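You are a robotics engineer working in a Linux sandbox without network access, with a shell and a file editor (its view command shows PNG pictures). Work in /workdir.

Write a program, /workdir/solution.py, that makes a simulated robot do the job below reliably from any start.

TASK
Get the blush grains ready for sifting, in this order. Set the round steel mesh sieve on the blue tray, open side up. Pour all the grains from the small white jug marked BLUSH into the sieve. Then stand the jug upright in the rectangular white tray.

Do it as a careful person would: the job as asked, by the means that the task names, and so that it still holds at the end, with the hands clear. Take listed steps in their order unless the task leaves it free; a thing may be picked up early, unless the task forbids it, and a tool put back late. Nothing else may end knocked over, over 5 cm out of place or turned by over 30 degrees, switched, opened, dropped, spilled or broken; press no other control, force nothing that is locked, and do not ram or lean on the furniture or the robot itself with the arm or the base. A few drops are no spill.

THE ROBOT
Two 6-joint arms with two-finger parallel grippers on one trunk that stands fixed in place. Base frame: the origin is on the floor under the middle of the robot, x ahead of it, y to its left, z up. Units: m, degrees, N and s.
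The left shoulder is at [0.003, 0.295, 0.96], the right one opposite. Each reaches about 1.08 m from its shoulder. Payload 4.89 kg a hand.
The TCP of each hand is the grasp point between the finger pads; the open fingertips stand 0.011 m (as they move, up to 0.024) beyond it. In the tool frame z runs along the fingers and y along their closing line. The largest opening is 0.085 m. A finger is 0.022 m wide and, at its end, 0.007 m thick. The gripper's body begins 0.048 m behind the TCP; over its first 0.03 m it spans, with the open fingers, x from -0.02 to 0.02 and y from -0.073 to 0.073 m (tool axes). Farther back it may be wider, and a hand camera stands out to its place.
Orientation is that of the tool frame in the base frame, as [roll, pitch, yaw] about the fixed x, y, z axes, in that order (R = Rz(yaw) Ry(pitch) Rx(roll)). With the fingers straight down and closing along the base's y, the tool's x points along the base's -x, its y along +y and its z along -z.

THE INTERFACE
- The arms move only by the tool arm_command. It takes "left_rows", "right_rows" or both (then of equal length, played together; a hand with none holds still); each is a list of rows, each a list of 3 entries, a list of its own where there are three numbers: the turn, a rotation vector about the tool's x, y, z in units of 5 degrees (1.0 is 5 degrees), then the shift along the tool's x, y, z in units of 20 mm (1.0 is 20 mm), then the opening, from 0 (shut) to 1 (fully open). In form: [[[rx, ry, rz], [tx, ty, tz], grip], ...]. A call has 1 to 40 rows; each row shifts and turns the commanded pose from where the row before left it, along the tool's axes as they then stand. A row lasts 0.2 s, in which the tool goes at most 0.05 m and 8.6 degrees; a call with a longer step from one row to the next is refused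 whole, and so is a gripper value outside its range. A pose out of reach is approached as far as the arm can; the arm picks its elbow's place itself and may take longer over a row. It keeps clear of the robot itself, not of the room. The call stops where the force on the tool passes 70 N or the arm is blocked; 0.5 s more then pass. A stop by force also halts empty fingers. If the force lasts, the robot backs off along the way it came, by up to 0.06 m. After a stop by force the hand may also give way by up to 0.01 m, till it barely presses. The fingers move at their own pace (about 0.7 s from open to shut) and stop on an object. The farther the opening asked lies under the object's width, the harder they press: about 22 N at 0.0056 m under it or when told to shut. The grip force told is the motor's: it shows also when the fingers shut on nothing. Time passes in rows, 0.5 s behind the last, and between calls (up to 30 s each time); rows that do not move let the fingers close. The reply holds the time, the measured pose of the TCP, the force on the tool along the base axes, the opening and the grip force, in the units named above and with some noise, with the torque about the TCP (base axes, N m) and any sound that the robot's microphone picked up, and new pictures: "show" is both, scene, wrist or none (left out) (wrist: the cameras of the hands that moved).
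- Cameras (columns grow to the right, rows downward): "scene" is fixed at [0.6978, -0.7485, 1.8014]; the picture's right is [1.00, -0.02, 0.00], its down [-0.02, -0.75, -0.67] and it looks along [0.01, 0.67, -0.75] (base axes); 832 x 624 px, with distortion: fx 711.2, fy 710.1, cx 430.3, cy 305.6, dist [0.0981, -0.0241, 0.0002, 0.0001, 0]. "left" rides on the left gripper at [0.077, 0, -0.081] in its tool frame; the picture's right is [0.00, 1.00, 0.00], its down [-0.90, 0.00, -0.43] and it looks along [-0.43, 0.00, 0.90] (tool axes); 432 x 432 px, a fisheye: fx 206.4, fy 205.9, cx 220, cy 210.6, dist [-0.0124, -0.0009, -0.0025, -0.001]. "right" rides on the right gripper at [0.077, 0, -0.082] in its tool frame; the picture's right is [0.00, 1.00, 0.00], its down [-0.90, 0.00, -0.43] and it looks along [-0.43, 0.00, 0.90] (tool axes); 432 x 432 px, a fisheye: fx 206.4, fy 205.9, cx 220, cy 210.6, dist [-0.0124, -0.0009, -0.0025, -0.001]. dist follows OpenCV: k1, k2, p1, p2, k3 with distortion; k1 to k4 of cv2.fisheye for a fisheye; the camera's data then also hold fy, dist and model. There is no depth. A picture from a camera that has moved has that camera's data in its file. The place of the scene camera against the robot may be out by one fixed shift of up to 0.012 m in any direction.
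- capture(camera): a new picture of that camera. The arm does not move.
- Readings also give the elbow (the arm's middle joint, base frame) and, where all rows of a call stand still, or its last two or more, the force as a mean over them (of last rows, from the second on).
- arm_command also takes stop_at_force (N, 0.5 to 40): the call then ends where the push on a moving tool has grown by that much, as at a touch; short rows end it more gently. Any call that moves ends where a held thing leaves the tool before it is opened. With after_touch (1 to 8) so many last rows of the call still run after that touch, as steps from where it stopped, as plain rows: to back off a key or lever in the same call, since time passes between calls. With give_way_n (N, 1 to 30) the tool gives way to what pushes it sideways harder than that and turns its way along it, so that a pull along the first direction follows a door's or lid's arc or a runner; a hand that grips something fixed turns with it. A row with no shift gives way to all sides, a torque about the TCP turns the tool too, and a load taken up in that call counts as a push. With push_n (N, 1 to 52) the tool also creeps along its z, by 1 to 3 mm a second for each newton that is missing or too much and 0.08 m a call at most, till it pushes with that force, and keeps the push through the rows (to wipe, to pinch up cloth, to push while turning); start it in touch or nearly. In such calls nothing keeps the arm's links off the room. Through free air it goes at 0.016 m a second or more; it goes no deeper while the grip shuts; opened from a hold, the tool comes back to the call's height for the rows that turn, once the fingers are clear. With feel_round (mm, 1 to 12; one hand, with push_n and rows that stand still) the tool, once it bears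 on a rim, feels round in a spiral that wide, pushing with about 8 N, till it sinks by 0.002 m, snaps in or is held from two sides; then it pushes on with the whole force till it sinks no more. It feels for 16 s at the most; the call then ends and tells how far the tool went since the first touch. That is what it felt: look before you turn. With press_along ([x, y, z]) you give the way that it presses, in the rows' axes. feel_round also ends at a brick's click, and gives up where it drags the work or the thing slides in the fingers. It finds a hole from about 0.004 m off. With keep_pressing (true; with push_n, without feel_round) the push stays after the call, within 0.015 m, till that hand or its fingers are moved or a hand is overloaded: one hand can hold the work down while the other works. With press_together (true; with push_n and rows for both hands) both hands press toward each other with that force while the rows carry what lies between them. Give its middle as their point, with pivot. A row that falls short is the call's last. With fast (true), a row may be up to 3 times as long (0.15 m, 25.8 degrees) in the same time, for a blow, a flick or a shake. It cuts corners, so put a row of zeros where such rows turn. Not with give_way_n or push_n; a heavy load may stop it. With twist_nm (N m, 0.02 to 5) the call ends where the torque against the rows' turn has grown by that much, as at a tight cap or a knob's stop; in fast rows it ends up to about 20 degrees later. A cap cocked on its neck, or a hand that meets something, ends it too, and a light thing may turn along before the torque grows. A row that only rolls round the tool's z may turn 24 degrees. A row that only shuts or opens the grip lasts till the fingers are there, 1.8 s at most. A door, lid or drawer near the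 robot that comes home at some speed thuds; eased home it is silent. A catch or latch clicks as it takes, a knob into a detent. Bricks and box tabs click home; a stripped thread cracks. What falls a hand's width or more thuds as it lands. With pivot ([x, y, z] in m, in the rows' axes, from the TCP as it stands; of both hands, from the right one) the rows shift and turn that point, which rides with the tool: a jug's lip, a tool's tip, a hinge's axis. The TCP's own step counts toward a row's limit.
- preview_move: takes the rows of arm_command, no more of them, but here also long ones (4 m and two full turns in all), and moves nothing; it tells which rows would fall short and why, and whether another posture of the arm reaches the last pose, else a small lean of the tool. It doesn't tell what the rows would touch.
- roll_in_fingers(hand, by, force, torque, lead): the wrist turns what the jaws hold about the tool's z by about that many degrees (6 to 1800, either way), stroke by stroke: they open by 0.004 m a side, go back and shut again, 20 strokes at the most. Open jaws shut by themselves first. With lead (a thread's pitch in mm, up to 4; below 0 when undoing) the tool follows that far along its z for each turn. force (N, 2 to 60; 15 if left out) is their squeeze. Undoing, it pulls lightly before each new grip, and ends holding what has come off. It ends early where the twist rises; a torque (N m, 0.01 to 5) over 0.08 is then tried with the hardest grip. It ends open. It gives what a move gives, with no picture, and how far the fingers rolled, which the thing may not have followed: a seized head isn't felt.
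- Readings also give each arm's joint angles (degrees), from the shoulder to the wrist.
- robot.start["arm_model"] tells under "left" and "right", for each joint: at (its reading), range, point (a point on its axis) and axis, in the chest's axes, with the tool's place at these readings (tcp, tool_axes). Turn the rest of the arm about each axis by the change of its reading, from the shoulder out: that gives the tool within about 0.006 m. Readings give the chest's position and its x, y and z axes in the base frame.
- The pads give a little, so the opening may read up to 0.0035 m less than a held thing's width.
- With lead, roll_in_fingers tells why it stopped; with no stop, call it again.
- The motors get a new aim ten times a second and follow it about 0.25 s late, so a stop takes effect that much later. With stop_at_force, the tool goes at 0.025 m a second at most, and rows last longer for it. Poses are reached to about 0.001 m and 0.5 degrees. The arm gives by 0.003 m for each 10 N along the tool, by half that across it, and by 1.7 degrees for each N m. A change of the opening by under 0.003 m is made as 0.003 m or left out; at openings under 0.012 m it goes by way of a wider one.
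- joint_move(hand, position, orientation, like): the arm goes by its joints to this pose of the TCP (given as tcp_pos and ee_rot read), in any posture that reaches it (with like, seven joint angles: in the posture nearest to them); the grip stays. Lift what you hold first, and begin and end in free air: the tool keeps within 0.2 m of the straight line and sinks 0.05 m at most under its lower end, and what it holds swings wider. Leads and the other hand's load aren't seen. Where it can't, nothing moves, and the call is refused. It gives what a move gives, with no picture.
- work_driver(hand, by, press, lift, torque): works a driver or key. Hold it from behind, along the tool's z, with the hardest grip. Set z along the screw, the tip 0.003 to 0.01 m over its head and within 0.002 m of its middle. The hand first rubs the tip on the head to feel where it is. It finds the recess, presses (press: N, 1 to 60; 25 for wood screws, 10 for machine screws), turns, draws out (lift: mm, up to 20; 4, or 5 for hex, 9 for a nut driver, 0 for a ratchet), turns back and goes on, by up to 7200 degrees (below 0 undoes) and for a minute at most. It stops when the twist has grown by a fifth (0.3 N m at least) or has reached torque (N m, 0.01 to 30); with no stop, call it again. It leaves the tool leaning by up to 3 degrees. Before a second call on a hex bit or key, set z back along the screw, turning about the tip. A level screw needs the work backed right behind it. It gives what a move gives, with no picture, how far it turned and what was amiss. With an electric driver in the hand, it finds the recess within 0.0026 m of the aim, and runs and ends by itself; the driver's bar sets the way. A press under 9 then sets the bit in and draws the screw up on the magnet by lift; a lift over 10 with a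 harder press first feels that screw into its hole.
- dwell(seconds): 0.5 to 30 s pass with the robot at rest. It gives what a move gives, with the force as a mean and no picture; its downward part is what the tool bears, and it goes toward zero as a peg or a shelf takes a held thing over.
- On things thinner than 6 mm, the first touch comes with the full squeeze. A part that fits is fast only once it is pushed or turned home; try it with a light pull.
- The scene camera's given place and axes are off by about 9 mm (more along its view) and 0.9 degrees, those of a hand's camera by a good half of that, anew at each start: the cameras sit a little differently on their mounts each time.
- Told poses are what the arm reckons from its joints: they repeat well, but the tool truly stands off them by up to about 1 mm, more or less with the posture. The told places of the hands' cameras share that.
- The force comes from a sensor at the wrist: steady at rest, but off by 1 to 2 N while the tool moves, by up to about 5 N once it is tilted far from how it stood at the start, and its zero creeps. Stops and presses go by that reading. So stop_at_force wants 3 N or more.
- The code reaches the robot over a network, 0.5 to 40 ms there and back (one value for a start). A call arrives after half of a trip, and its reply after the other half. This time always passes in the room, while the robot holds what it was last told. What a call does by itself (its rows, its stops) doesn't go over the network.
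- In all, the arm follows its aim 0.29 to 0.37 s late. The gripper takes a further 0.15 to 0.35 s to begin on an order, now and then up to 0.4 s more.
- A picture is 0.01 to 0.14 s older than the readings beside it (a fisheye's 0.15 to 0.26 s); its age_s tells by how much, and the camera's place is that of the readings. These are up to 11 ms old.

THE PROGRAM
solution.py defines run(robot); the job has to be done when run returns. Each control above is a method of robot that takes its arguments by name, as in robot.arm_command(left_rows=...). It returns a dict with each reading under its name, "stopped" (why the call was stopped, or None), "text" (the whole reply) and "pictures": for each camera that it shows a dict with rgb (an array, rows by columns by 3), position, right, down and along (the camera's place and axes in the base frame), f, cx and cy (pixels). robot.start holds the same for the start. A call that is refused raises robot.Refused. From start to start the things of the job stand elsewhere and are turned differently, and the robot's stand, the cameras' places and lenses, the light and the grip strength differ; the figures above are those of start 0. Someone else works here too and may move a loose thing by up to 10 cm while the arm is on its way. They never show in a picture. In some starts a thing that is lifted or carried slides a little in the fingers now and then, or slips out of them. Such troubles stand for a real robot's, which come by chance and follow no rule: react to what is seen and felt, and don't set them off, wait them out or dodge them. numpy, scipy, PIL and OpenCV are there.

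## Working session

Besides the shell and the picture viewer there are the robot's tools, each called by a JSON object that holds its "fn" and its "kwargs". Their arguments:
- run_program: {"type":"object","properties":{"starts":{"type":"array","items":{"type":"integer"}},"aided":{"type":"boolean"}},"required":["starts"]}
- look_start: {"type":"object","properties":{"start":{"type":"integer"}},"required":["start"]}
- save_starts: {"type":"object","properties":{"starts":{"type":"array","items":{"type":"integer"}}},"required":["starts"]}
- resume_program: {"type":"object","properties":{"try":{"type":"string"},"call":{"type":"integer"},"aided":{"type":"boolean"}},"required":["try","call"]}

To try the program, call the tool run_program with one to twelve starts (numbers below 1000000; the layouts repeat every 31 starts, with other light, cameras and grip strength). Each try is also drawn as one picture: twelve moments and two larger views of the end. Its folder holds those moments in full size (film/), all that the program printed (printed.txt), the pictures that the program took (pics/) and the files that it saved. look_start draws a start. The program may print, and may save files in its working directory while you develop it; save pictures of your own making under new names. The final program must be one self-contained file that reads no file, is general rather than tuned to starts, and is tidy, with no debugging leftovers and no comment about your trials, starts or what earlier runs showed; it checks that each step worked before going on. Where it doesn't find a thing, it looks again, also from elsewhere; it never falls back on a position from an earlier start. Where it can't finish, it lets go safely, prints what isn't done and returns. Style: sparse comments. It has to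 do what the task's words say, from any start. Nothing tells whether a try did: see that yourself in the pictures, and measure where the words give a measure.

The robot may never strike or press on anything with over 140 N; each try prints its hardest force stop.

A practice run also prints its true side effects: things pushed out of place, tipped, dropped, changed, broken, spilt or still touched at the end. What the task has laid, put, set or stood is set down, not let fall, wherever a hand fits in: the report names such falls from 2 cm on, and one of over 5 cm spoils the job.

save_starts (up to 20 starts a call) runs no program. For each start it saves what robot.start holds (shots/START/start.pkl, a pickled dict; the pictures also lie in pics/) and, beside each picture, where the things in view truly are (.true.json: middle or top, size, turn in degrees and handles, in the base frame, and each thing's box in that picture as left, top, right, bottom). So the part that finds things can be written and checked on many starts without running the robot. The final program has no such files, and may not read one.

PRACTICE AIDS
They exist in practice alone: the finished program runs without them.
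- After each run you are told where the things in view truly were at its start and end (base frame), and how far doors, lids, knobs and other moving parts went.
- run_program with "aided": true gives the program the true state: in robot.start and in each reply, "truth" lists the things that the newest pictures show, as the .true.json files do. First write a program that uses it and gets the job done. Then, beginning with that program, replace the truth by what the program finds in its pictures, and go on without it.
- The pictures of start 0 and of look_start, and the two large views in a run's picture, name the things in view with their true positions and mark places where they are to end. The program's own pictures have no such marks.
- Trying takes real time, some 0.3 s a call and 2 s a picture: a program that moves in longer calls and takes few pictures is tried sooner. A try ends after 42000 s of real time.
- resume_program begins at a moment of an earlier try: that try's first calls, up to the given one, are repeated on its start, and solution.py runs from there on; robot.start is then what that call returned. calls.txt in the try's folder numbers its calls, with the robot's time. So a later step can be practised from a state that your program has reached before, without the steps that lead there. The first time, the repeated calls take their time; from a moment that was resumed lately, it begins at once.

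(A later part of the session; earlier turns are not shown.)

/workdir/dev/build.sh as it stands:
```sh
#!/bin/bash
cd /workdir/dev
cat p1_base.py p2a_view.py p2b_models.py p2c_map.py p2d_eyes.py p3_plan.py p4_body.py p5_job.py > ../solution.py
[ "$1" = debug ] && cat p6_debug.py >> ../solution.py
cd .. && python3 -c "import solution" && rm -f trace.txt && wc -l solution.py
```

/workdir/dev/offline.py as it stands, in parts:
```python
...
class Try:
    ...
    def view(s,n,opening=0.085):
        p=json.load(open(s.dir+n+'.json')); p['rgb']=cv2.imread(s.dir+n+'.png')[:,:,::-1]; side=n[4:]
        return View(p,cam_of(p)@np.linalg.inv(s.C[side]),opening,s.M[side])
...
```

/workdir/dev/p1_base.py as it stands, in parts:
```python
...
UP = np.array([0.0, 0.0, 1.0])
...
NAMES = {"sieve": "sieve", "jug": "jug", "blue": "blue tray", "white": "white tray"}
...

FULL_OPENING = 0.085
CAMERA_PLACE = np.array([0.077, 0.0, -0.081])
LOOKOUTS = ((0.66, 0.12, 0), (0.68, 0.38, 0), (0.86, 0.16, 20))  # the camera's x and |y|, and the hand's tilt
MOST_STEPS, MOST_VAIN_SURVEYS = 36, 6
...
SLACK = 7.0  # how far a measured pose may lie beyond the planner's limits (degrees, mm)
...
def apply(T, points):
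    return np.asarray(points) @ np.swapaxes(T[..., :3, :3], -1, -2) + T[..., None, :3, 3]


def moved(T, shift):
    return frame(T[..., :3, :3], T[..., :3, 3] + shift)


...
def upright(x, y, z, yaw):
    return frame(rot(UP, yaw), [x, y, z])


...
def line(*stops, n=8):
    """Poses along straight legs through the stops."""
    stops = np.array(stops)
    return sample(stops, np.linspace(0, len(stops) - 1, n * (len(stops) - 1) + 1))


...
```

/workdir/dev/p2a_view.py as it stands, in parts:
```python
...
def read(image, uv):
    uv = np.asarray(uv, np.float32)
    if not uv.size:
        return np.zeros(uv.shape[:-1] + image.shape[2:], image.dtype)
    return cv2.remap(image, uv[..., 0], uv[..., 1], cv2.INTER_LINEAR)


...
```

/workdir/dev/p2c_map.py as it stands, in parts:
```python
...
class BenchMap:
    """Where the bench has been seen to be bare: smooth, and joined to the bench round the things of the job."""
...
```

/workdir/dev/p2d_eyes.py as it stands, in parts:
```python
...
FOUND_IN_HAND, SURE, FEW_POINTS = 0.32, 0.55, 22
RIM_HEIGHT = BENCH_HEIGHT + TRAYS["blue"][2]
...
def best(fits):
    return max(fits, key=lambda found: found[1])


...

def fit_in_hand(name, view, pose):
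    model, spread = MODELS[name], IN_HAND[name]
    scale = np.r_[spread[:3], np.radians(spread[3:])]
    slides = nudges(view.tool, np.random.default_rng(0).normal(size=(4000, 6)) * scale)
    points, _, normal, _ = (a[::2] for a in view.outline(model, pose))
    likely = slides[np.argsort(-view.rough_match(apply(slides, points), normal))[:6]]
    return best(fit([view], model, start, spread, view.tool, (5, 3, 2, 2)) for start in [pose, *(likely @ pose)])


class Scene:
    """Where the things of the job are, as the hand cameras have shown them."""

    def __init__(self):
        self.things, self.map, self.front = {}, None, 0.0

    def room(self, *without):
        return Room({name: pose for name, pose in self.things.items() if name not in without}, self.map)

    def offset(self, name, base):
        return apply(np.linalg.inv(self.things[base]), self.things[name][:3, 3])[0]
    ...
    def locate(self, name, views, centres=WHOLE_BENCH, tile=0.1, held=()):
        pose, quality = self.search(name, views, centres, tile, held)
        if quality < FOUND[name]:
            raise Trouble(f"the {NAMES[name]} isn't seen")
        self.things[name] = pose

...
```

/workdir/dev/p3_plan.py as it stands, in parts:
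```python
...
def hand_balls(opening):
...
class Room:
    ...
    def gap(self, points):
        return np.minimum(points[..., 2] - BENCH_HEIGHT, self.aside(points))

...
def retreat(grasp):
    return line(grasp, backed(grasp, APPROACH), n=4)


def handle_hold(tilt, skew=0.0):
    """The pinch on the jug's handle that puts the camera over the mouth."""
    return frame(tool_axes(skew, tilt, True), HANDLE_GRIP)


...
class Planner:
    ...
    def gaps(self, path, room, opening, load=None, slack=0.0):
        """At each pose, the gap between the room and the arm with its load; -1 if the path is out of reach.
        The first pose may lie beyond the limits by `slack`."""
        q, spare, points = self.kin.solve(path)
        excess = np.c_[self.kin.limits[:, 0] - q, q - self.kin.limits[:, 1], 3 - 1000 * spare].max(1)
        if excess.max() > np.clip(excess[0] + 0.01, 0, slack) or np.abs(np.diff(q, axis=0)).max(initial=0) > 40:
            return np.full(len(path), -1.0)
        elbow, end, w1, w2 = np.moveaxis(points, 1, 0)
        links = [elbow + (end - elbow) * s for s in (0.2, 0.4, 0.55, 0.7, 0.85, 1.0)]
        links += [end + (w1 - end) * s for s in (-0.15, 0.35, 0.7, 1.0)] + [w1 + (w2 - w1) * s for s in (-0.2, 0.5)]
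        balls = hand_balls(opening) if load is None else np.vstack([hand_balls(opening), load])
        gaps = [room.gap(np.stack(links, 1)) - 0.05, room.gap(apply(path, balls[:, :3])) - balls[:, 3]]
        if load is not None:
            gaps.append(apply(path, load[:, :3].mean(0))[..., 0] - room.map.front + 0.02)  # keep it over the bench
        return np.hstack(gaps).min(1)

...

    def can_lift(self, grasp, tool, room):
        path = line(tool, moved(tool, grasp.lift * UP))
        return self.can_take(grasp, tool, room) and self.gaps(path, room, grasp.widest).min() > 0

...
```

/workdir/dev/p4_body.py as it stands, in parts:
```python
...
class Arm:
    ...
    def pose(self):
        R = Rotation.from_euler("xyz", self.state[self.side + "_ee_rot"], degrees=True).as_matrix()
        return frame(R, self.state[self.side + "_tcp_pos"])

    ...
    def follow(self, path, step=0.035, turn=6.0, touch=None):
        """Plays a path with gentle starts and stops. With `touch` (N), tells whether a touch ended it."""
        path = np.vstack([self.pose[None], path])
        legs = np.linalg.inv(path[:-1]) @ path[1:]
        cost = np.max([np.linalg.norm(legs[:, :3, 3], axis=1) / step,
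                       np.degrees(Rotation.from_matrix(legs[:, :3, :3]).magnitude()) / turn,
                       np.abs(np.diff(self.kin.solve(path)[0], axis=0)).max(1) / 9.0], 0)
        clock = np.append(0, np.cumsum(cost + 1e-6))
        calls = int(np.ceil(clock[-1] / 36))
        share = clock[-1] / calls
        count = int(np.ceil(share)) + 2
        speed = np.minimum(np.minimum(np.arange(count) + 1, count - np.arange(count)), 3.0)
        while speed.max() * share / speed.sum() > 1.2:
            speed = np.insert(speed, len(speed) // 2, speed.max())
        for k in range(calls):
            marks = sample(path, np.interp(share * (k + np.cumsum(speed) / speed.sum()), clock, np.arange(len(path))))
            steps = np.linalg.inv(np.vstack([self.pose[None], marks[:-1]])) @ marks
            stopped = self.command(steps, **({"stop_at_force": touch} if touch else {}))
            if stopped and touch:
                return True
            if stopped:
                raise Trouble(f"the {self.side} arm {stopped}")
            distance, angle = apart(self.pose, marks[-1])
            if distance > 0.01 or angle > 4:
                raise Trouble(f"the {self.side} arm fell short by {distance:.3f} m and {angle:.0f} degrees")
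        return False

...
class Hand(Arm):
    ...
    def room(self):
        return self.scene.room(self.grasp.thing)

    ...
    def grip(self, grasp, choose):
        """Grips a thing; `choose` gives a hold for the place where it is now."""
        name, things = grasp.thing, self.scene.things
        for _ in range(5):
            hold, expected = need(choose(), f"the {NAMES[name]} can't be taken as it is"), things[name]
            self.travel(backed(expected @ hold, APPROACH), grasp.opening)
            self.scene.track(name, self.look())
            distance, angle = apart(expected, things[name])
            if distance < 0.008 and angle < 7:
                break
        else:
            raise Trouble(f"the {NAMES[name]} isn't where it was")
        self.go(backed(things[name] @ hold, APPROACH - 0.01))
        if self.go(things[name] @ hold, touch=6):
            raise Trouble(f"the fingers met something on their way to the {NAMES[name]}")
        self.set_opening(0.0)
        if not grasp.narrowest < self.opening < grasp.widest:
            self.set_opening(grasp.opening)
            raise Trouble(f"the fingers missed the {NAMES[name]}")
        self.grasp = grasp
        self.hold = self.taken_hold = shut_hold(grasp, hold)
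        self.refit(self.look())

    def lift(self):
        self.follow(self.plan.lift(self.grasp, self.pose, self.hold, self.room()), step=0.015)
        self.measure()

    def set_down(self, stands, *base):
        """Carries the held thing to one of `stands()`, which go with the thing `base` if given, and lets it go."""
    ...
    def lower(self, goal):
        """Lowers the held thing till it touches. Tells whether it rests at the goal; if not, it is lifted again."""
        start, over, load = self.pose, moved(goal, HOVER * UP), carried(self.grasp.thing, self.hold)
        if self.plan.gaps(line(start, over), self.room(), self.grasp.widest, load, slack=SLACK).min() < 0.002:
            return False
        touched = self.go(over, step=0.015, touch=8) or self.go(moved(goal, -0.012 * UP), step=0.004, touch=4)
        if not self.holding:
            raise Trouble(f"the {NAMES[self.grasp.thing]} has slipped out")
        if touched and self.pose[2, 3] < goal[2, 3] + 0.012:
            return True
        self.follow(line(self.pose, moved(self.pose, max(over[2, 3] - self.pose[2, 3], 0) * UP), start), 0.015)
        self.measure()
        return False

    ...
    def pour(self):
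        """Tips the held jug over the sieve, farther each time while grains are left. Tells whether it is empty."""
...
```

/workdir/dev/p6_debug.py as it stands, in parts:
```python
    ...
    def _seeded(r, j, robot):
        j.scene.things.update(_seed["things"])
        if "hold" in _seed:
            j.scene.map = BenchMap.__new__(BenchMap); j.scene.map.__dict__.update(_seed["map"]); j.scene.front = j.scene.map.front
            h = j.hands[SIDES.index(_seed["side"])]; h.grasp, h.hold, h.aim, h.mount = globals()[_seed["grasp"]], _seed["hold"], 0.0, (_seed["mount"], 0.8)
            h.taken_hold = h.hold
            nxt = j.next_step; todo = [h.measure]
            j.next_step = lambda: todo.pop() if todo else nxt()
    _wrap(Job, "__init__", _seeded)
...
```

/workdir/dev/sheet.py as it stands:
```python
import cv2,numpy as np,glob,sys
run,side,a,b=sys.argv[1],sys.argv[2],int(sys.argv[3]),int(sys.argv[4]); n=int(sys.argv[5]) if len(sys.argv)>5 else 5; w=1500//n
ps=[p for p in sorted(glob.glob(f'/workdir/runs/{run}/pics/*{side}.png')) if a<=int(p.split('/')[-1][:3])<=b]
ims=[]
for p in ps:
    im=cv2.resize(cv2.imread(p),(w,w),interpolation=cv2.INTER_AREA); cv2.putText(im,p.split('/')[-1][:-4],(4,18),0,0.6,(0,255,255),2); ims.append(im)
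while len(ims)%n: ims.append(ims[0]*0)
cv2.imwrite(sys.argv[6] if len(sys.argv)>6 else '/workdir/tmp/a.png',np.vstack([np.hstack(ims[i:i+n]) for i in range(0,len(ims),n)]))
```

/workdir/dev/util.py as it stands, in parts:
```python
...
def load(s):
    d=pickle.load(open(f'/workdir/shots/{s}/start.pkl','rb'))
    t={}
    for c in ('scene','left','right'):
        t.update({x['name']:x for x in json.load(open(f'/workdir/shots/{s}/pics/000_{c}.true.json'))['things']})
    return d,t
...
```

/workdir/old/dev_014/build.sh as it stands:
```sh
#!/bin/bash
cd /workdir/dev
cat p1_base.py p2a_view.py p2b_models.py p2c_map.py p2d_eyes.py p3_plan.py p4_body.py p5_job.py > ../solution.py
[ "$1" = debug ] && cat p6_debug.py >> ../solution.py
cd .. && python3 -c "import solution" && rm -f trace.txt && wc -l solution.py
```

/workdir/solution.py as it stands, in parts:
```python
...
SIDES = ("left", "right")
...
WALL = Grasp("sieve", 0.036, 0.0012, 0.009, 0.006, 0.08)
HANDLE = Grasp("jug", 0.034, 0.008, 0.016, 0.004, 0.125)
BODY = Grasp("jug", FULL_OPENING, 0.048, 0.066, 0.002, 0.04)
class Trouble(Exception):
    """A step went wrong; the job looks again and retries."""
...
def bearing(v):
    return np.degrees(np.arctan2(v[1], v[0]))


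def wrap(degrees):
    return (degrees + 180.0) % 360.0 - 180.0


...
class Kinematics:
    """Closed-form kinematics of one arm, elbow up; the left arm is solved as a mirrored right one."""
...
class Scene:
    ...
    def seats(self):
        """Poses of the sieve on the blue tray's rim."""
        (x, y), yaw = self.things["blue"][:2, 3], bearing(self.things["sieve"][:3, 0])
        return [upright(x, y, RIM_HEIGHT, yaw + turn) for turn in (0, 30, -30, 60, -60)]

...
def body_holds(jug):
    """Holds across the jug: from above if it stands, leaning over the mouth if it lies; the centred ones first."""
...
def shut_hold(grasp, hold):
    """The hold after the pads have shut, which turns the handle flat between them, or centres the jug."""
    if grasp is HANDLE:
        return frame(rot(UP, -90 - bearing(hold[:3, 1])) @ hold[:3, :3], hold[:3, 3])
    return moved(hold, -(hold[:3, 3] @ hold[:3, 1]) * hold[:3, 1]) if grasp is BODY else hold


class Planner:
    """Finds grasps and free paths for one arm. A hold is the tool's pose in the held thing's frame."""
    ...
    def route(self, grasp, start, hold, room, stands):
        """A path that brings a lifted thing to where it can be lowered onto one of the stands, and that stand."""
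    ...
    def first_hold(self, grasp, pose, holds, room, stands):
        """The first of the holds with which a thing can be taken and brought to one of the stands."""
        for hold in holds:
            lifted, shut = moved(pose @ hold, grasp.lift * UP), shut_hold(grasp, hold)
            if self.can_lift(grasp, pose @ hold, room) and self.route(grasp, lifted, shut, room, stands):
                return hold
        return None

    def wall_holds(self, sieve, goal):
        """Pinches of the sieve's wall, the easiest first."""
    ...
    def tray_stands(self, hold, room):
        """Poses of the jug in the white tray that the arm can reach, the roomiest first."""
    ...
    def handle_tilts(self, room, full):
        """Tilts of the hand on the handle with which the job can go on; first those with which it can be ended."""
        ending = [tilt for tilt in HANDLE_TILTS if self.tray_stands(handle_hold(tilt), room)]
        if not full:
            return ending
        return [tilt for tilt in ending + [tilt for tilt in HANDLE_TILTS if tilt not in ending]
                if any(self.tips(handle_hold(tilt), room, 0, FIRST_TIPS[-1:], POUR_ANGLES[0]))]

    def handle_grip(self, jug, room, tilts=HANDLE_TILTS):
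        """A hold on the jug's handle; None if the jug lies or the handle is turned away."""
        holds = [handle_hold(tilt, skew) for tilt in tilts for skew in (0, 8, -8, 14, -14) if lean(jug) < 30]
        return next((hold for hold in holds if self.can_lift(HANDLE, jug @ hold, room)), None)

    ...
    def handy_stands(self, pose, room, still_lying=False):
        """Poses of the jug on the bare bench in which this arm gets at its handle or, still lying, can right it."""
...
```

```bash
cd /workdir; python3 - <<'E'
import re
def sub(f,a,b):
    s=open(f).read(); assert s.count(a)==1,(f,a); open(f,'w').write(s.replace(a,b))
sub('dev/p3_plan.py','''        links = [elbow + (end - elbow) * s for s in (0.2, 0.4, 0.55, 0.7, 0.85, 1.0)]
        links += [end + (w1 - end) * s for s in (-0.15, 0.35, 0.7, 1.0)] + [w1 + (w2 - w1) * s for s in (-0.2, 0.5)]
        balls = hand_balls(opening) if load is None else np.vstack([hand_balls(opening), load])
        gaps = [room.gap(np.stack(links, 1)) - 0.05, room.gap(apply(path, balls[:, :3])) - balls[:, 3]]
''','''        forearm = [elbow + (end - elbow) * s for s in (0.2, 0.4, 0.55, 0.7, 0.8, 0.9, 1.0)] + [end + 0.15 * (end - w1)]
        wrist = [end + (w1 - end) * s for s in (0.35, 0.7, 1.0)] + [w1 + (w2 - w1) * s for s in (-0.2, 0.5)]
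        balls = hand_balls(opening) if load is None else np.vstack([hand_balls(opening), load])
        gaps = [room.gap(np.stack(forearm, 1)) - FOREARM_RADIUS, room.gap(np.stack(wrist, 1)) - WRIST_RADIUS,
                room.gap(apply(path, balls[:, :3])) - balls[:, 3]]
''')
sub('dev/p1_base.py','''FULL_OPENING = 0.085
''','''FULL_OPENING = 0.085
FOREARM_RADIUS, WRIST_RADIUS = 0.06, 0.05
''')
sub('dev/p3_plan.py','''    def can_lift(self''','''    def still_free(self, grasp, tool, room):
        """Whether the whole arm keeps clear at a planned pose that a last look has corrected."""
        return self.gaps(retreat(tool), room, grasp.opening, slack=SLACK).min() > grasp.margin - 0.004

    def can_lift(self''')
sub('dev/p4_body.py','''            if stopped and touch:
''','''            if stopped and touch and "force" in stopped:
''')
sub('dev/p4_body.py','''            if distance < 0.008 and angle < 7:
''','''            if distance < 0.008 and angle < 7 and self.plan.still_free(grasp, things[name] @ hold, room):
''')
sub('dev/p4_body.py','''        name, things = grasp.thing, self.scene.things
        for _ in range(5):''','''        name, things, room = grasp.thing, self.scene.things, self.scene.room(grasp.thing)
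        for _ in range(5):''')
sub('dev/p4_body.py','''        if self.plan.gaps(line(start, over), self.room(), self.grasp.widest, load, slack=SLACK).min() < 0.002:
            return False
''','''        gaps = self.plan.gaps(line(start, over), self.room(), self.grasp.widest, load, slack=SLACK)
        if gaps.min() < 0.002 or not self.plan.still_free(self.grasp, goal, self.room()):
            return False
''')
sub('dev/p2d_eyes.py','''def fit_in_hand(name, view, pose):
''','''def fit_between_pads(name, view, pose):
''')
sub('dev/p2d_eyes.py','''

class Scene:''','''

def fit_in_hand(name, view, pose):
    """The held thing near its expected pose or, only if that fits much better, slid far down."""
    near = fit_between_pads(name, view, pose)
    slid = (fit_between_pads(name, view, moved(pose, -drop * UP)) for drop in (0.012, 0.024) if near[1] < SURE)
    return best([near] + [found for found in slid if found[1] > max(1.5 * near[1], SURE)])


class Scene:''')
E
dev/build.sh; grep -h STOP runs/*/trace.txt | sed 's/^\[[0-9]*\] //; s/row [0-9]* ([a-z]* hand)//' | cut -c1-70| sort | uniq -c
cat > tmp/mk2.py <<'E'
exec(open('/workdir/dev/offline.py').read())
import os
out={}
for s in eval(sys.argv[1]):
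    run=[os.path.basename(r) for r in sorted(glob.glob(f'/workdir/runs/*_start{s}')) if os.path.exists(r+'/pics/019_right.png') or len(glob.glob(r+'/pics/*.png'))>15][0]
    T=Try(run); names=sorted(os.path.basename(p)[:-4] for p in glob.glob(T.dir+'*.png') if '000' not in os.path.basename(p))
    sc=Scene(); views=[T.view(n) for n in names[:6]]
    try:
        for n in NAMES: sc.locate(n,views)
    except Trouble as e: print(s,e); continue
    out[s]=(sc.things,BenchMap(views,sc.things).__dict__)
pickle.dump(out,open(sys.argv[2],'wb'))
E
export OMP_NUM_THREADS=1; (python3 tmp/mk2.py 'list(range(1053,1069))+[1090]' tmp/sA.pkl &  python3 tmp/mk2.py 'list(range(1069,1084))+[1091]' tmp/sB.pkl; wait); ls tmp/s?.pkl
```

```text
1444 solution.py
    168 STOP stopped in : the force on the tool changed by as much as was aske
     19 STOP stopped in : the held thing left the tool; the commanded pose is 
tmp/sA.pkl
tmp/sB.pkl
```

```bash
cd /workdir; python3 - <<'E'
def sub(f,a,b):
    s=open(f).read(); assert s.count(a)==1,(f,a); open(f,'w').write(s.replace(a,b))
sub('dev/p4_body.py','''            if stopped and touch and "force" in stopped:
''','''            if stopped and touch:
''')
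sub('dev/p4_body.py','''        if touched and self.pose[2, 3] < goal[2, 3] + 0.012:
            return True
        self.follow(line(self.pose, moved(self.pose, max(over[2, 3] - self.pose[2, 3], 0) * UP), start), 0.015)
''','''        blocked = touched and "blocked" in self.state["stopped"]
        if touched and not blocked and self.pose[2, 3] < goal[2, 3] + 0.012:
            return True
        self.follow(line(self.pose, moved(self.pose, max(over[2, 3] - self.pose[2, 3], 0) * UP), start), 0.015)
        if blocked:
            raise Trouble(f"something is in the way of the {self.side} arm")
''')
E
dev/build.sh; cat > tmp/t35.py <<'E'
exec(open('/workdir/dev/offline.py').read())
import solution
S=pickle.load(open(sys.argv[1],'rb'))
for s,(th0,md) in sorted(S.items()):
  d=pickle.load(open(f'/workdir/shots/{s}/start.pkl','rb')); P={a:Planner(Kinematics(d,a)) for a in SIDES}; L=P['left']
  m=BenchMap.__new__(BenchMap); m.__dict__.update(md); res=[]
  for r in (0.05,0.06):
    solution.FOREARM_RADIUS=r
    sc=Scene(); sc.things=th=dict(th0); sc.map=m
    st=sc.seats(); h=P['right'].first_hold(WALL,th['sieve'],P['right'].wall_holds(th['sieve'],st[0]),sc.room('sieve'),st)
    msg=f"sieve {h is not None}"; th['sieve']=st[0]; room=sc.room('jug'); jug=th['jug']
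    ending=L.handle_tilts(room,False); tilts=L.handle_tilts(room,True); msg+=f" end {ending} tilts {tilts}"
    h=L.handle_grip(jug,room,tilts)
    if h is None:
        st=L.handy_stands(jug,room); b=L.first_hold(BODY,jug,body_holds(jug),room,st); msg+=f" RELOC {len(st)} {b is not None}"
        if b is not None:
            jug=L.route(BODY,moved(jug@b,BODY.lift*UP),shut_hold(BODY,b),room,st)[1]; h=L.handle_grip(jug,room,tilts)
    if h is None: msg+=' NOGRIP'
    else:
        hold=shut_hold(HANDLE,h); msg+=f" tilt {np.degrees(np.arccos(-h[2,2])):.0f}"; p=L.pour(L.lift(HANDLE,jug@h,hold,room)[-1],hold,room)
        if p is None: msg+=' NOPOUR'
        else:
            st=L.tray_stands(hold,room); k=np.searchsorted(p[1],60); rt=L.route(HANDLE,p[2][k],hold,room,st)
            msg+=f" first {p[1][0]:.0f} az {wrap(bearing((p[2][-1]@np.linalg.inv(hold))[:3,1])-90):.0f} stands {len(st)} route {rt is not None}"
    res.append(msg)
  print(s,s%31,res[1],'' if res[0]==res[1] else '\n     WAS '+res[0],flush=True)
E
export OMP_NUM_THREADS=1; (python3 tmp/t35.py tmp/sA.pkl > tmp/oA.txt &  python3 tmp/t35.py tmp/sB.pkl > tmp/oB.txt; wait); cat tmp/oA.txt tmp/oB.txt
```

```text
1447 solution.py
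1053 30 sieve True end [40, 35, 45, 30, 50] tilts [40, 35, 45, 30, 50] tilt 40 first 60 az 130 stands 12 route True 
1054 0 sieve True end [40, 35, 45, 30, 50] tilts [40, 35, 45, 30, 50] tilt 40 first 60 az -150 stands 12 route True 
1055 1 sieve True end [40, 35, 45, 30, 50] tilts [40, 35, 45, 30, 50] tilt 40 first 60 az 140 stands 12 route True 
     WAS sieve True end [40, 35, 45, 30, 50] tilts [40, 35, 45, 30, 50] tilt 40 first 60 az 130 stands 12 route True
1056 2 sieve True end [40, 35, 45, 30, 50] tilts [40, 35, 45, 30, 50] RELOC 20 True tilt 40 first 10 az 60 stands 12 route True 
1057 3 sieve True end [40, 35, 45, 30, 50] tilts [40, 35, 45, 30, 50] tilt 40 first 45 az 52 stands 12 route True 
1058 4 sieve True end [40, 35, 45, 30, 50] tilts [40, 35, 45, 30, 50] tilt 40 first 30 az 145 stands 12 route True 
1059 5 sieve True end [40, 35, 45, 30, 50] tilts [40, 35, 45, 30, 50] RELOC 20 True tilt 40 first 45 az 66 stands 12 route True 
1060 6 sieve True end [40, 35, 45, 30, 50] tilts [40, 35, 45, 30, 50] RELOC 20 True tilt 40 first 60 az -155 stands 12 route True 
1061 7 sieve True end [40, 35, 45, 30, 50] tilts [40, 35, 45, 30, 50] RELOC 20 True tilt 40 first 10 az -103 stands 12 route True 
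1062 8 sieve True end [40, 35, 45, 30, 50] tilts [40, 35, 45, 30, 50] tilt 40 first 10 az -113 stands 12 route True 
1063 9 sieve True end [40, 35, 45, 30, 50] tilts [40, 35, 45, 30, 50] tilt 40 first 30 az 60 stands 12 route True 
1064 10 sieve True end [40, 35, 45, 30, 50] tilts [40, 35, 45, 30, 50] tilt 40 first 45 az -164 stands 12 route True 
     WAS sieve True end [40, 35, 45, 30, 50] tilts [40, 35, 45, 30, 50] tilt 40 first 30 az -154 stands 12 route True
1065 11 sieve True end [40, 35, 45, 30, 50] tilts [40, 35, 45, 30, 50] tilt 40 first 10 az -108 stands 12 route True 
1066 12 sieve True end [40, 35, 45, 30, 50] tilts [40, 35, 45, 30, 50] tilt 40 first 75 az 110 stands 12 route True 
1067 13 sieve True end [40, 35, 45, 30, 50] tilts [40, 35, 45, 30, 50] tilt 40 first 10 az -103 stands 12 route True 
1068 14 sieve True end [40, 35, 45, 30, 50] tilts [40, 35, 45, 30, 50] tilt 40 first 45 az -165 stands 12 route True 
1090 5 sieve True end [40, 35, 45, 30, 50] tilts [40, 35, 45, 30, 50] RELOC 20 True tilt 40 first 45 az 66 stands 12 route True 
1069 15 sieve True end [40, 35, 45, 30, 50] tilts [40, 35, 45, 30, 50] tilt 40 first 75 az 116 stands 12 route True 
     WAS sieve True end [40, 35, 45, 30, 50] tilts [40, 35, 45, 30, 50] tilt 40 first 75 az 106 stands 12 route True
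1070 16 sieve True end [40, 35, 45, 30, 50] tilts [40, 35, 45, 30, 50] tilt 40 first 10 az 60 stands 12 route True 
1071 17 sieve True end [40, 35, 45, 30, 50] tilts [40, 35, 45, 30, 50] tilt 40 first 10 az 64 stands 12 route True 
1072 18 sieve True end [40, 35, 45, 30, 50] tilts [40, 35, 45, 30, 50] tilt 40 first 30 az 170 stands 12 route True 
1073 19 sieve True end [40, 35, 45, 30, 50] tilts [40, 35, 45, 30, 50] tilt 40 first 75 az -170 stands 12 route True 
1074 20 sieve True end [40, 35, 45, 30, 50] tilts [40, 35, 45, 30, 50] tilt 40 first 10 az 61 stands 12 route True 
1075 21 sieve True end [40, 35, 45, 30, 50] tilts [40, 35, 45, 30, 50] tilt 40 first 60 az 158 stands 12 route True 
     WAS sieve True end [40, 35, 45, 30, 50] tilts [40, 35, 45, 30, 50] tilt 40 first 60 az 148 stands 12 route True
1076 22 sieve True end [40, 35, 45, 30, 50] tilts [40, 35, 45, 30, 50] tilt 40 first 45 az 169 stands 12 route True 
1077 23 sieve True end [40, 35, 45, 30, 50] tilts [40, 35, 45, 30, 50] tilt 40 first 45 az -175 stands 12 route True 
1078 24 sieve True end [40, 35, 45, 30, 50] tilts [40, 35, 45, 30, 50] tilt 40 first 10 az 65 stands 12 route True 
1079 25 sieve True end [40, 35, 45, 30, 50] tilts [40, 35, 45, 30, 50] tilt 40 first 10 az 65 stands 12 route True 
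1080 26 sieve True end [40, 35, 45, 30, 50] tilts [40, 35, 45, 30, 50] tilt 40 first 10 az 62 stands 12 route True 
1081 27 sieve True end [40, 35, 45, 30, 50] tilts [40, 35, 45, 30, 50] tilt 40 first 10 az 62 stands 12 route True 
1082 28 sieve True end [40, 35, 45, 30, 50] tilts [40, 35, 45, 30, 50] tilt 40 first 60 az 143 stands 12 route True 
1083 29 sieve True end [40, 35, 45, 30, 50] tilts [40, 35, 30] tilt 40 first 75 az 131 stands 12 route True 
1091 6 sieve True end [40, 35, 45, 30, 50] tilts [40, 35, 45, 30, 50] RELOC 20 True tilt 40 first 60 az -154 stands 12 route True 
```

```bash
cd /workdir; cat > tmp/t36.py <<'E'
exec(open('/workdir/dev/offline.py').read())
T=Try('038_start1090'); th,md=pickle.load(open('tmp/sA.pkl','rb'))[1090]
th['blue']=moved(th['blue'],[0.002,0.016,0]); th['sieve']=upright(0.689,0.022,RIM_HEIGHT,0)
hold=handle_hold(40)
for n in ('102','104','110','116','120'):
    v=T.view(n+'_left',0.0115); f,q=fit_in_hand('jug',v,v.tool@np.linalg.inv(hold)); hold=np.linalg.inv(f)@v.tool
    print(n,round(q,2),hold[:3,3].round(4),np.degrees(np.arccos(-hold[2,2])).round(1))
    if n=='116': th['jug']=f; seed=dict(things=dict(th),map=md,hold=hold,side='left',grasp='HANDLE',mount=T.M['left'],todo='tray')
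pickle.dump(seed,open('tmp/seed.pkl','wb'))
E
python3 tmp/t36.py; python3 - <<'E'
f='/workdir/dev/p6_debug.py'; s=open(f).read()
a='''            nxt = j.next_step; todo = [h.measure]
'''
b=a+'''            if _seed.get("todo") == "tray":
                j.emptied = True; todo = [lambda: h.set_down(lambda: h.plan.tray_stands(h.hold, h.room()), "white")]
            if _seed.get("todo") == "handy":
                todo = [lambda: h.set_down(lambda: h.plan.handy_stands(j.scene.things["jug"], h.room())), h.measure]
'''
if 'todo") == "tray"' not in s: open(f,'w').write(s.replace(a,b))
E
dev/build.sh debug
```

```text
102 0.81 [-0.0622 -0.0007  0.0619] 40.0
104 0.65 [-0.0619 -0.0007  0.0614] 42.3
110 0.66 [-0.0672 -0.0006  0.0589] 52.0
116 0.64 [-0.0711 -0.0005  0.0589] 44.4
120 0.58 [-0.0727 -0.0003  0.0605] 53.6
1542 solution.py
```

{"fn": "resume_program", "kwargs": {"try": "038_start1090", "call": 93}}

```text
start 1090: the program ran to its end; ended at 376 s after 47 calls; force stops 0; side effects: none; picture: runs/043_start1090/film.png
truly, at the start (base frame, m): test sieve middle [0.655, -0.313, 0.905], turned 104.0 degrees; catch tray middle [0.689, 0.007, 0.905], turned 115.0 degrees; blush jug middle [0.628, 0.289, 0.92], turned -86.0 degrees; tray middle [0.965, 0.217, 0.9], turned 180.0 degrees; beaker middle [0.593, 0.42, 0.925], turned -172.0 degrees
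truly, at the end (base frame, m): test sieve middle [0.689, 0.022, 0.955], turned 116.0 degrees; catch tray middle [0.69, 0.023, 0.905], turned 114.0 degrees; blush jug middle [0.964, 0.217, 0.924], turned -16.0 degrees; tray middle [0.965, 0.217, 0.9], turned 180.0 degrees; beaker middle [0.593, 0.42, 0.925], turned -172.0 degrees; weighing dish middle [0.67, 0.61, 0.89], turned 180.0 degrees
truly, parts that move: stirrer plate stir dial turns from 0 (shut) to 180 (open) degrees: 0 at the start, 0 to 0 on the way, 0 at the end; stirrer plate heat dial turns from 270 (shut) to 0 (open) degrees: 270 at the start, 270 to 270 on the way, 270 at the end; lab balance side door slides from 0 (shut) to 108 (open) mm: 0 at the start, 0 to 0 on the way, 0 at the end; lab balance tare button slides from 0 (shut) to 2 (open) mm: -0 at the start, -0 to -0 on the way, -0 at the end
Trouble: no way is free to set the jug down
Done.
```

```bash
cd /workdir; cut -c1-150 runs/043_start1090/trace.txt
```

```text
[0] set_down left  open 0.0115
[252]   #0 in hand jug q 0.60 moved [0.016, 9.87] at [0.973, 0.214, 0.908] lean 10
[252]   #0 search white x1 q 0.78 at [0.965, 0.217, 0.88] lean 0
[252]   lowered False [0.0, -0.0, 35.0] F [1.7, -1.2, 1.0]
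[252] TROUBLE no way is free to set the jug down
[252] let_go left  open 0.0115
[255]   #1 in hand jug q 0.63 moved [0.0, 0.16] at [0.973, 0.214, 0.908] lean 10
[255] set_down left  open 0.0115
[258]   #2 in hand jug q 0.78 moved [0.001, 0.324] at [0.972, 0.038, 0.959] lean 0
[264] STOP stopped in row 10 (left hand): the force on the tool changed by as much as was asked; the 
[264]   lowered True [1.0, 0.0, -0.0] F [0.9, -0.5, 3.5]
[264]   at [0.925, 0.092, 0.939] [0.9, -0.5, 3.5] {}
[264] release left  open 0.0115
[269]   #3 search jug x1 q 0.71 at [0.975, 0.04, 0.88] lean 0
[273] let_go right  open 0.0848
[273] SURVEY cpu 3
[309]   #9 search sieve x6 q 0.71 at [0.688, 0.022, 0.93] lean 0
[309]   #9 search jug x6 q 0.53 at [0.974, 0.04, 0.88] lean 0
[309]   #9 search blue x6 q 0.57 at [0.689, 0.022, 0.88] lean 0
[309]   #9 search white x6 q 0.55 at [0.964, 0.218, 0.88] lean 0
[339] take left jug0.125 open 0.0851
[345]   #10 search jug x1 q 0.75 at [0.975, 0.039, 0.88] lean 0
[351]   #11 in hand jug q 0.80 moved [0.001, 0.76] at [0.975, 0.039, 0.88] lean 0
[354]   #12 in hand jug q 0.80 moved [0.0, 0.143] at [0.975, 0.039, 1.005] lean 0
[354] set_down left  open 0.0115
[358]   #13 in hand jug q 0.68 moved [0.001, 1.191] at [0.983, 0.213, 0.92] lean 1
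[358]   #13 search white x1 q 0.82 at [0.964, 0.218, 0.88] lean 0
[362] STOP stopped in row 11 (left hand): the force on the tool changed by as much as was asked; the 
[362]   lowered True [-1.0, -1.0, -1.0] F [0.7, -1.2, 1.6]
[362]   at [0.923, 0.228, 0.947] [0.7, -1.2, 1.6] {}
[362] release left  open 0.0115
[366]   #14 search jug x1 q 0.58 at [0.983, 0.212, 0.884] lean 0
[370]   #15 search sieve x1 q 0.81 at [0.689, 0.022, 0.93] lean 0
[370]   #15 search blue x1 q 0.73 at [0.69, 0.023, 0.88] lean 0
[370]   grains 0.081
[376] END cpu 31
```

View /workdir/runs/043_start1090/film.png

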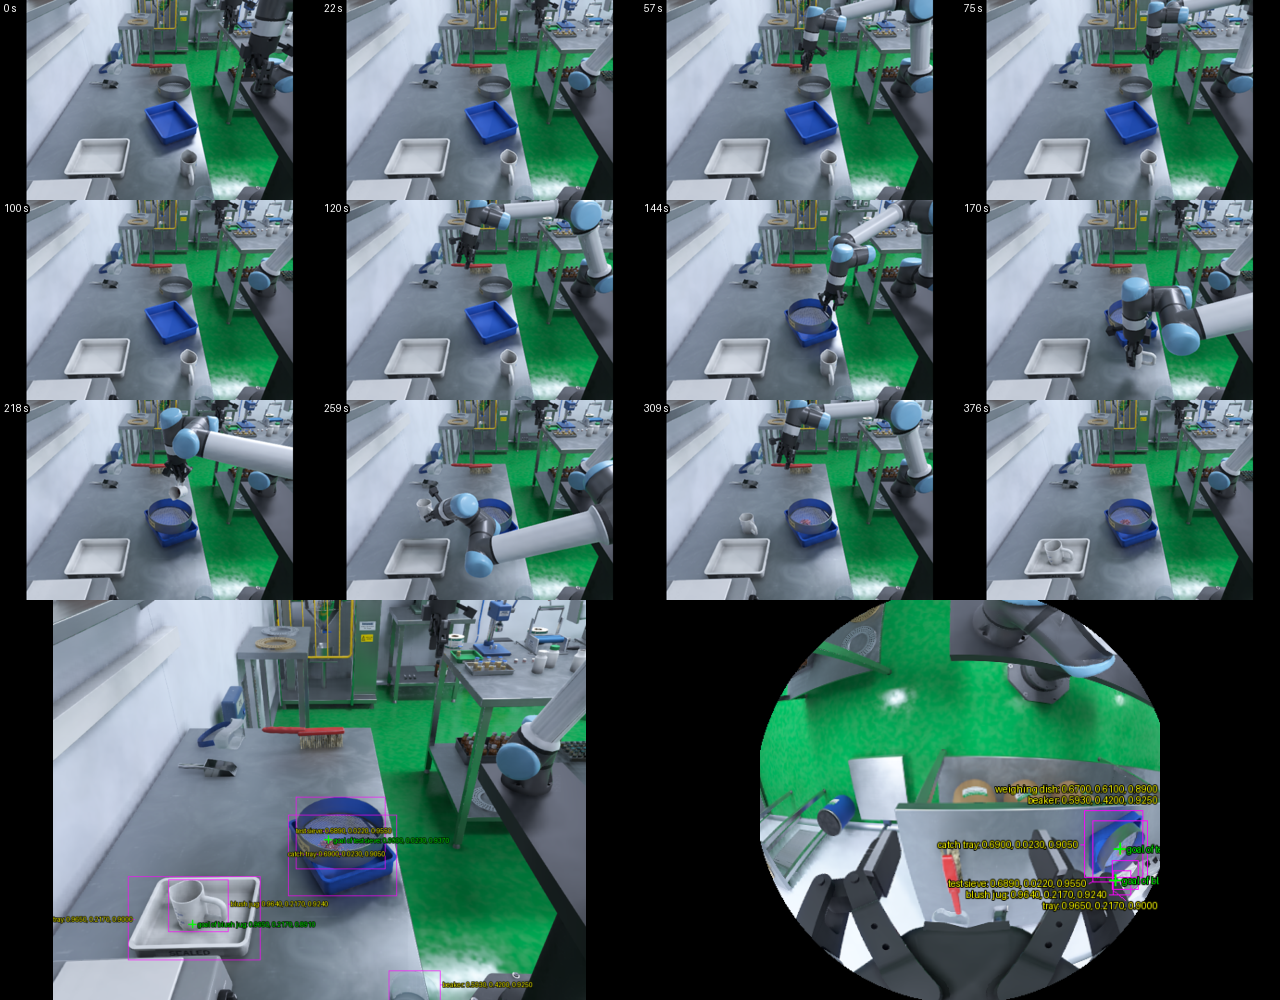

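```bash
cd /workdir; cat > tmp/t37.py <<'E'
exec(open('/workdir/dev/offline.py').read())
T=Try('038_start1091'); th,md=pickle.load(open('tmp/sB.pkl','rb'))[1091]
th['sieve']=upright(0.769,0.044,RIM_HEIGHT,0)
hold=body_holds(th['jug'])[0]; print(hold.round(3))
pickle.dump(dict(things=dict(th),map=md,hold=hold,side='left',grasp='BODY',mount=T.M['left'],todo='handy'),open('tmp/seed.pkl','wb'))
E
dev/build.sh; python3 tmp/t37.py; dev/build.sh debug
```

```text
1447 solution.py
[[ 1.     0.     0.     0.   ]
 [ 0.    -1.     0.     0.   ]
 [ 0.     0.    -1.     0.048]
 [ 0.     0.     0.     1.   ]]
1542 solution.py
```

{"fn": "resume_program", "kwargs": {"try": "038_start1091", "call": 40}}

```text
start 1091: the program ran to its end; ended at 361 s after 86 calls; force stops 0; side effects: none; picture: runs/044_start1091/film.png
truly, at the start (base frame, m): test sieve middle [0.753, -0.287, 0.905], turned 58.0 degrees; catch tray middle [0.77, 0.042, 0.905], turned -90.0 degrees; blush jug middle [0.62, 0.115, 0.92], turned 109.0 degrees; tray middle [1.006, 0.151, 0.9], turned 131.0 degrees
truly, at the end (base frame, m): test sieve middle [0.769, 0.044, 0.955], turned 58.0 degrees; catch tray middle [0.77, 0.042, 0.905], turned -90.0 degrees; blush jug middle [1.008, 0.148, 0.924], turned -21.0 degrees; tray middle [1.006, 0.151, 0.9], turned 131.0 degrees; beaker middle [0.69, 0.522, 0.925], turned -172.0 degrees
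truly, parts that move: stirrer plate stir dial turns from 0 (shut) to 180 (open) degrees: 0 at the start, 0 to 0 on the way, 0 at the end; stirrer plate heat dial turns from 270 (shut) to 0 (open) degrees: 270 at the start, 270 to 270 on the way, 270 at the end
Trouble: the left arm stopped in row 7 (left hand): the held thing left the tool; the commanded pose is now the measured one
Trouble: the left arm stopped in row 8 (left hand): the held thing left the tool; the commanded pose is now the measured one
Done.
```

```bash
cd /workdir; cut -c1-150 runs/044_start1091/trace.txt; cp tmp/seed.pkl tmp/seed_1091.bak; rm -f tmp/seed.pkl tmp/drops.json; dev/build.sh; python3 dev/sheet.py 044_start1091 left 60 200 6
```

```text
[0]   #0 in hand jug q 0.73 moved [0.025, 0.749] at [0.613, 0.137, 0.895] lean 0
[0] set_down left  open 0.0591
[121]   #1 in hand jug q 0.61 moved [0.0, 1.077] at [0.659, 0.269, 0.92] lean 0
[126] STOP stopped in row 10 (left hand): the force on the tool changed by as much as was asked; the 
[126]   lowered True [-0.0, 0.0, 1.0] F [-0.3, 0.4, 0.9]
[126]   at [0.686, 0.263, 0.954] [-0.3, 0.4, 0.9] {}
[126] release left  open 0.0591
[130]   #2 search jug x1 q 0.54 at [0.688, 0.261, 0.88] lean 0
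[130] take left jug0.125 open 0.0852
[140]   #3 search jug x1 q 0.74 at [0.687, 0.261, 0.88] lean 0
[147]   #4 in hand jug q 0.79 moved [0.002, 2.624] at [0.689, 0.26, 0.88] lean 2
[148] STOP stopped in row 7 (left hand): the held thing left the tool; the commanded pose is now the 
[148] TROUBLE the left arm stopped in row 7 (left hand): the held thing left the tool; the commanded pose is now the measure
[148] let_go left  open 0.0
[152] let_go right  open 0.0852
[152] SURVEY cpu 9
[189]   #10 search sieve x6 q 0.57 at [0.767, 0.045, 0.93] lean 0
[189]   #10 search jug x6 q 0.57 at [0.679, 0.267, 0.88] lean 0
[189]   #10 search blue x6 q 0.54 at [0.769, 0.044, 0.88] lean 0
[189]   #10 search white x6 q 0.63 at [1.003, 0.151, 0.88] lean 0
[205] take left jug0.125 open 0.0852
[212]   #11 search jug x1 q 0.77 at [0.68, 0.263, 0.88] lean 0
[218]   #12 in hand jug q 0.79 moved [0.002, 1.769] at [0.681, 0.261, 0.881] lean 2
[220] STOP stopped in row 8 (left hand): the held thing left the tool; the commanded pose is now the 
[220] TROUBLE the left arm stopped in row 8 (left hand): the held thing left the tool; the commanded pose is now the measure
[220] let_go left  open 0.0
[224] let_go right  open 0.0852
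[224] SURVEY cpu 21
[261]   #18 search sieve x6 q 0.59 at [0.768, 0.045, 0.93] lean 0
[261]   #18 search jug x6 q 0.55 at [0.67, 0.273, 0.88] lean 0
[261]   #18 search blue x6 q 0.55 at [0.769, 0.043, 0.88] lean 0
[261]   #18 search white x6 q 0.64 at [1.004, 0.152, 0.88] lean 0
[278] take left jug0.125 open 0.0852
[284]   #19 search jug x1 q 0.77 at [0.672, 0.268, 0.88] lean 0
[291]   #20 in hand jug q 0.76 moved [0.003, 2.618] at [0.674, 0.267, 0.88] lean 3
[294]   #21 in hand jug q 0.64 moved [0.002, 1.871] at [0.771, 0.268, 1.005] lean 3
[294] pour left  open 0.0117
[309]   #22 in hand jug q 0.70 moved [0.009, 8.364] at [0.828, -0.045, 1.037] lean 69
[309]   #22 search sieve x1 q 0.84 at [0.77, 0.045, 0.933] lean 2
[325]   #23 in hand jug q 0.78 moved [0.003, 1.542] at [0.826, -0.038, 1.037] lean 61
[325]   grains 0.000
[325] set_down left  open 0.0117
[338]   #24 in hand jug q 0.57 moved [0.001, 0.274] at [1.023, 0.144, 1.007] lean 1
[338]   #24 search white x1 q 0.83 at [1.008, 0.147, 0.88] lean 0
[346] STOP stopped in row 10 (left hand): the force on the tool changed by as much as was asked; the 
[346]   lowered True [0.0, -0.0, 1.0] F [-2.6, -0.3, 0.1]
[346]   at [0.967, 0.163, 0.944] [-2.6, -0.3, 0.1] {}
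[346] release left  open 0.0117
[350]   #25 search jug x1 q 0.53 at [1.027, 0.139, 0.884] lean 0
[354]   #26 search sieve x1 q 0.81 at [0.769, 0.04, 0.93] lean 0
[354]   #26 search blue x1 q 0.86 at [0.77, 0.038, 0.88] lean 0
[354]   grains 0.080
[361] END cpu 34
1447 solution.py
```

View /workdir/tmp/a.png

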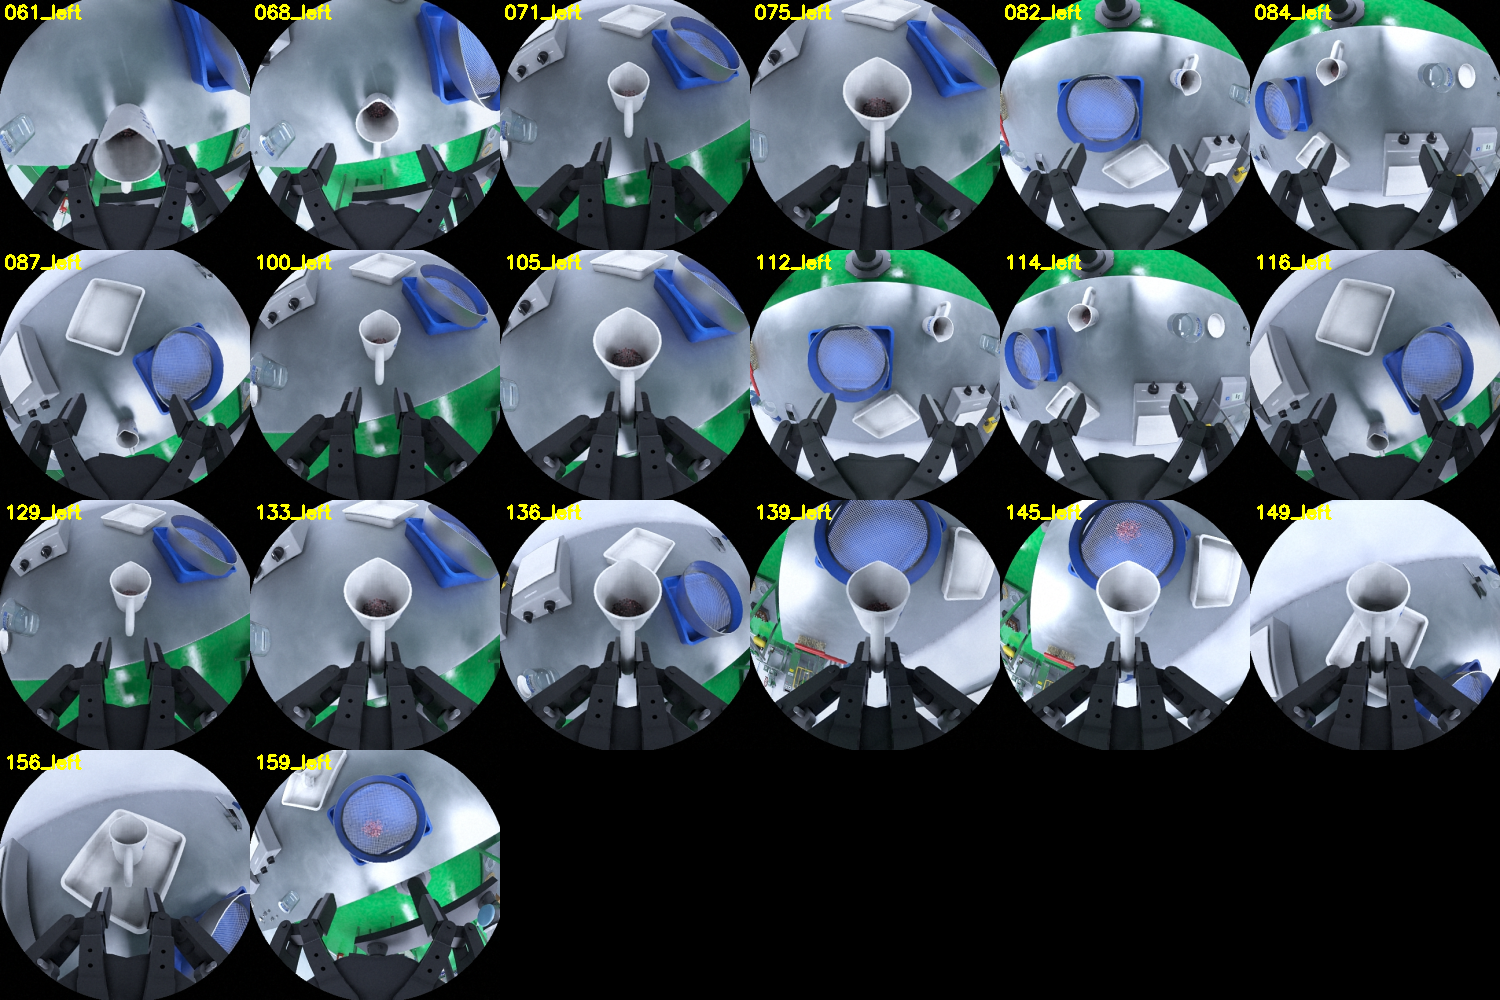

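```bash
cd /workdir; dev/build.sh; cp solution.py old/final_candidate5.py; md5sum solution.py; diff old/final_candidate4.py solution.py; awk 'length>120' solution.py | wc -l; python3 -m pyflakes solution.py 2>&1 | head; grep -n "open(\|pickle\|os\.\|truth" solution.py
```

```text
1447 solution.py
61d4cf4d06be64d60c328b05e9babbed  solution.py
26a27
> FOREARM_RADIUS, WRIST_RADIUS = 0.06, 0.05
623c624
< def fit_in_hand(name, view, pose):
---
> def fit_between_pads(name, view, pose):
631a633,639
> def fit_in_hand(name, view, pose):
>     """The held thing near its expected pose or, only if that fits much better, slid far down."""
>     near = fit_between_pads(name, view, pose)
>     slid = (fit_between_pads(name, view, moved(pose, -drop * UP)) for drop in (0.012, 0.024) if near[1] < SURE)
>     return best([near] + [found for found in slid if found[1] > max(1.5 * near[1], SURE)])
> 
> 
857,858c865,866
<         links = [elbow + (end - elbow) * s for s in (0.2, 0.4, 0.55, 0.7, 0.85, 1.0)]
<         links += [end + (w1 - end) * s for s in (-0.15, 0.35, 0.7, 1.0)] + [w1 + (w2 - w1) * s for s in (-0.2, 0.5)]
---
>         forearm = [elbow + (end - elbow) * s for s in (0.2, 0.4, 0.55, 0.7, 0.8, 0.9, 1.0)] + [end + 0.15 * (end - w1)]
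>         wrist = [end + (w1 - end) * s for s in (0.35, 0.7, 1.0)] + [w1 + (w2 - w1) * s for s in (-0.2, 0.5)]
860c868,869
<         gaps = [room.gap(np.stack(links, 1)) - 0.05, room.gap(apply(path, balls[:, :3])) - balls[:, 3]]
---
>         gaps = [room.gap(np.stack(forearm, 1)) - FOREARM_RADIUS, room.gap(np.stack(wrist, 1)) - WRIST_RADIUS,
>                 room.gap(apply(path, balls[:, :3])) - balls[:, 3]]
874a884,887
>     def still_free(self, grasp, tool, room):
>         """Whether the whole arm keeps clear at a planned pose that a last look has corrected."""
>         return self.gaps(retreat(tool), room, grasp.opening, slack=SLACK).min() > grasp.margin - 0.004
> 
1194c1207
<         name, things = grasp.thing, self.scene.things
---
>         name, things, room = grasp.thing, self.scene.things, self.scene.room(grasp.thing)
1200c1213
<             if distance < 0.008 and angle < 7:
---
>             if distance < 0.008 and angle < 7 and self.plan.still_free(grasp, things[name] @ hold, room):
1237c1250,1251
<         if self.plan.gaps(line(start, over), self.room(), self.grasp.widest, load, slack=SLACK).min() < 0.002:
---
>         gaps = self.plan.gaps(line(start, over), self.room(), self.grasp.widest, load, slack=SLACK)
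>         if gaps.min() < 0.002 or not self.plan.still_free(self.grasp, goal, self.room()):
1242c1256,1257
<         if touched and self.pose[2, 3] < goal[2, 3] + 0.012:
---
>         blocked = touched and "blocked" in self.state["stopped"]
>         if touched and not blocked and self.pose[2, 3] < goal[2, 3] + 0.012:
1244a1260,1261
>         if blocked:
>             raise Trouble(f"something is in the way of the {self.side} arm")
0
python3.13: No module named pyflakes
```

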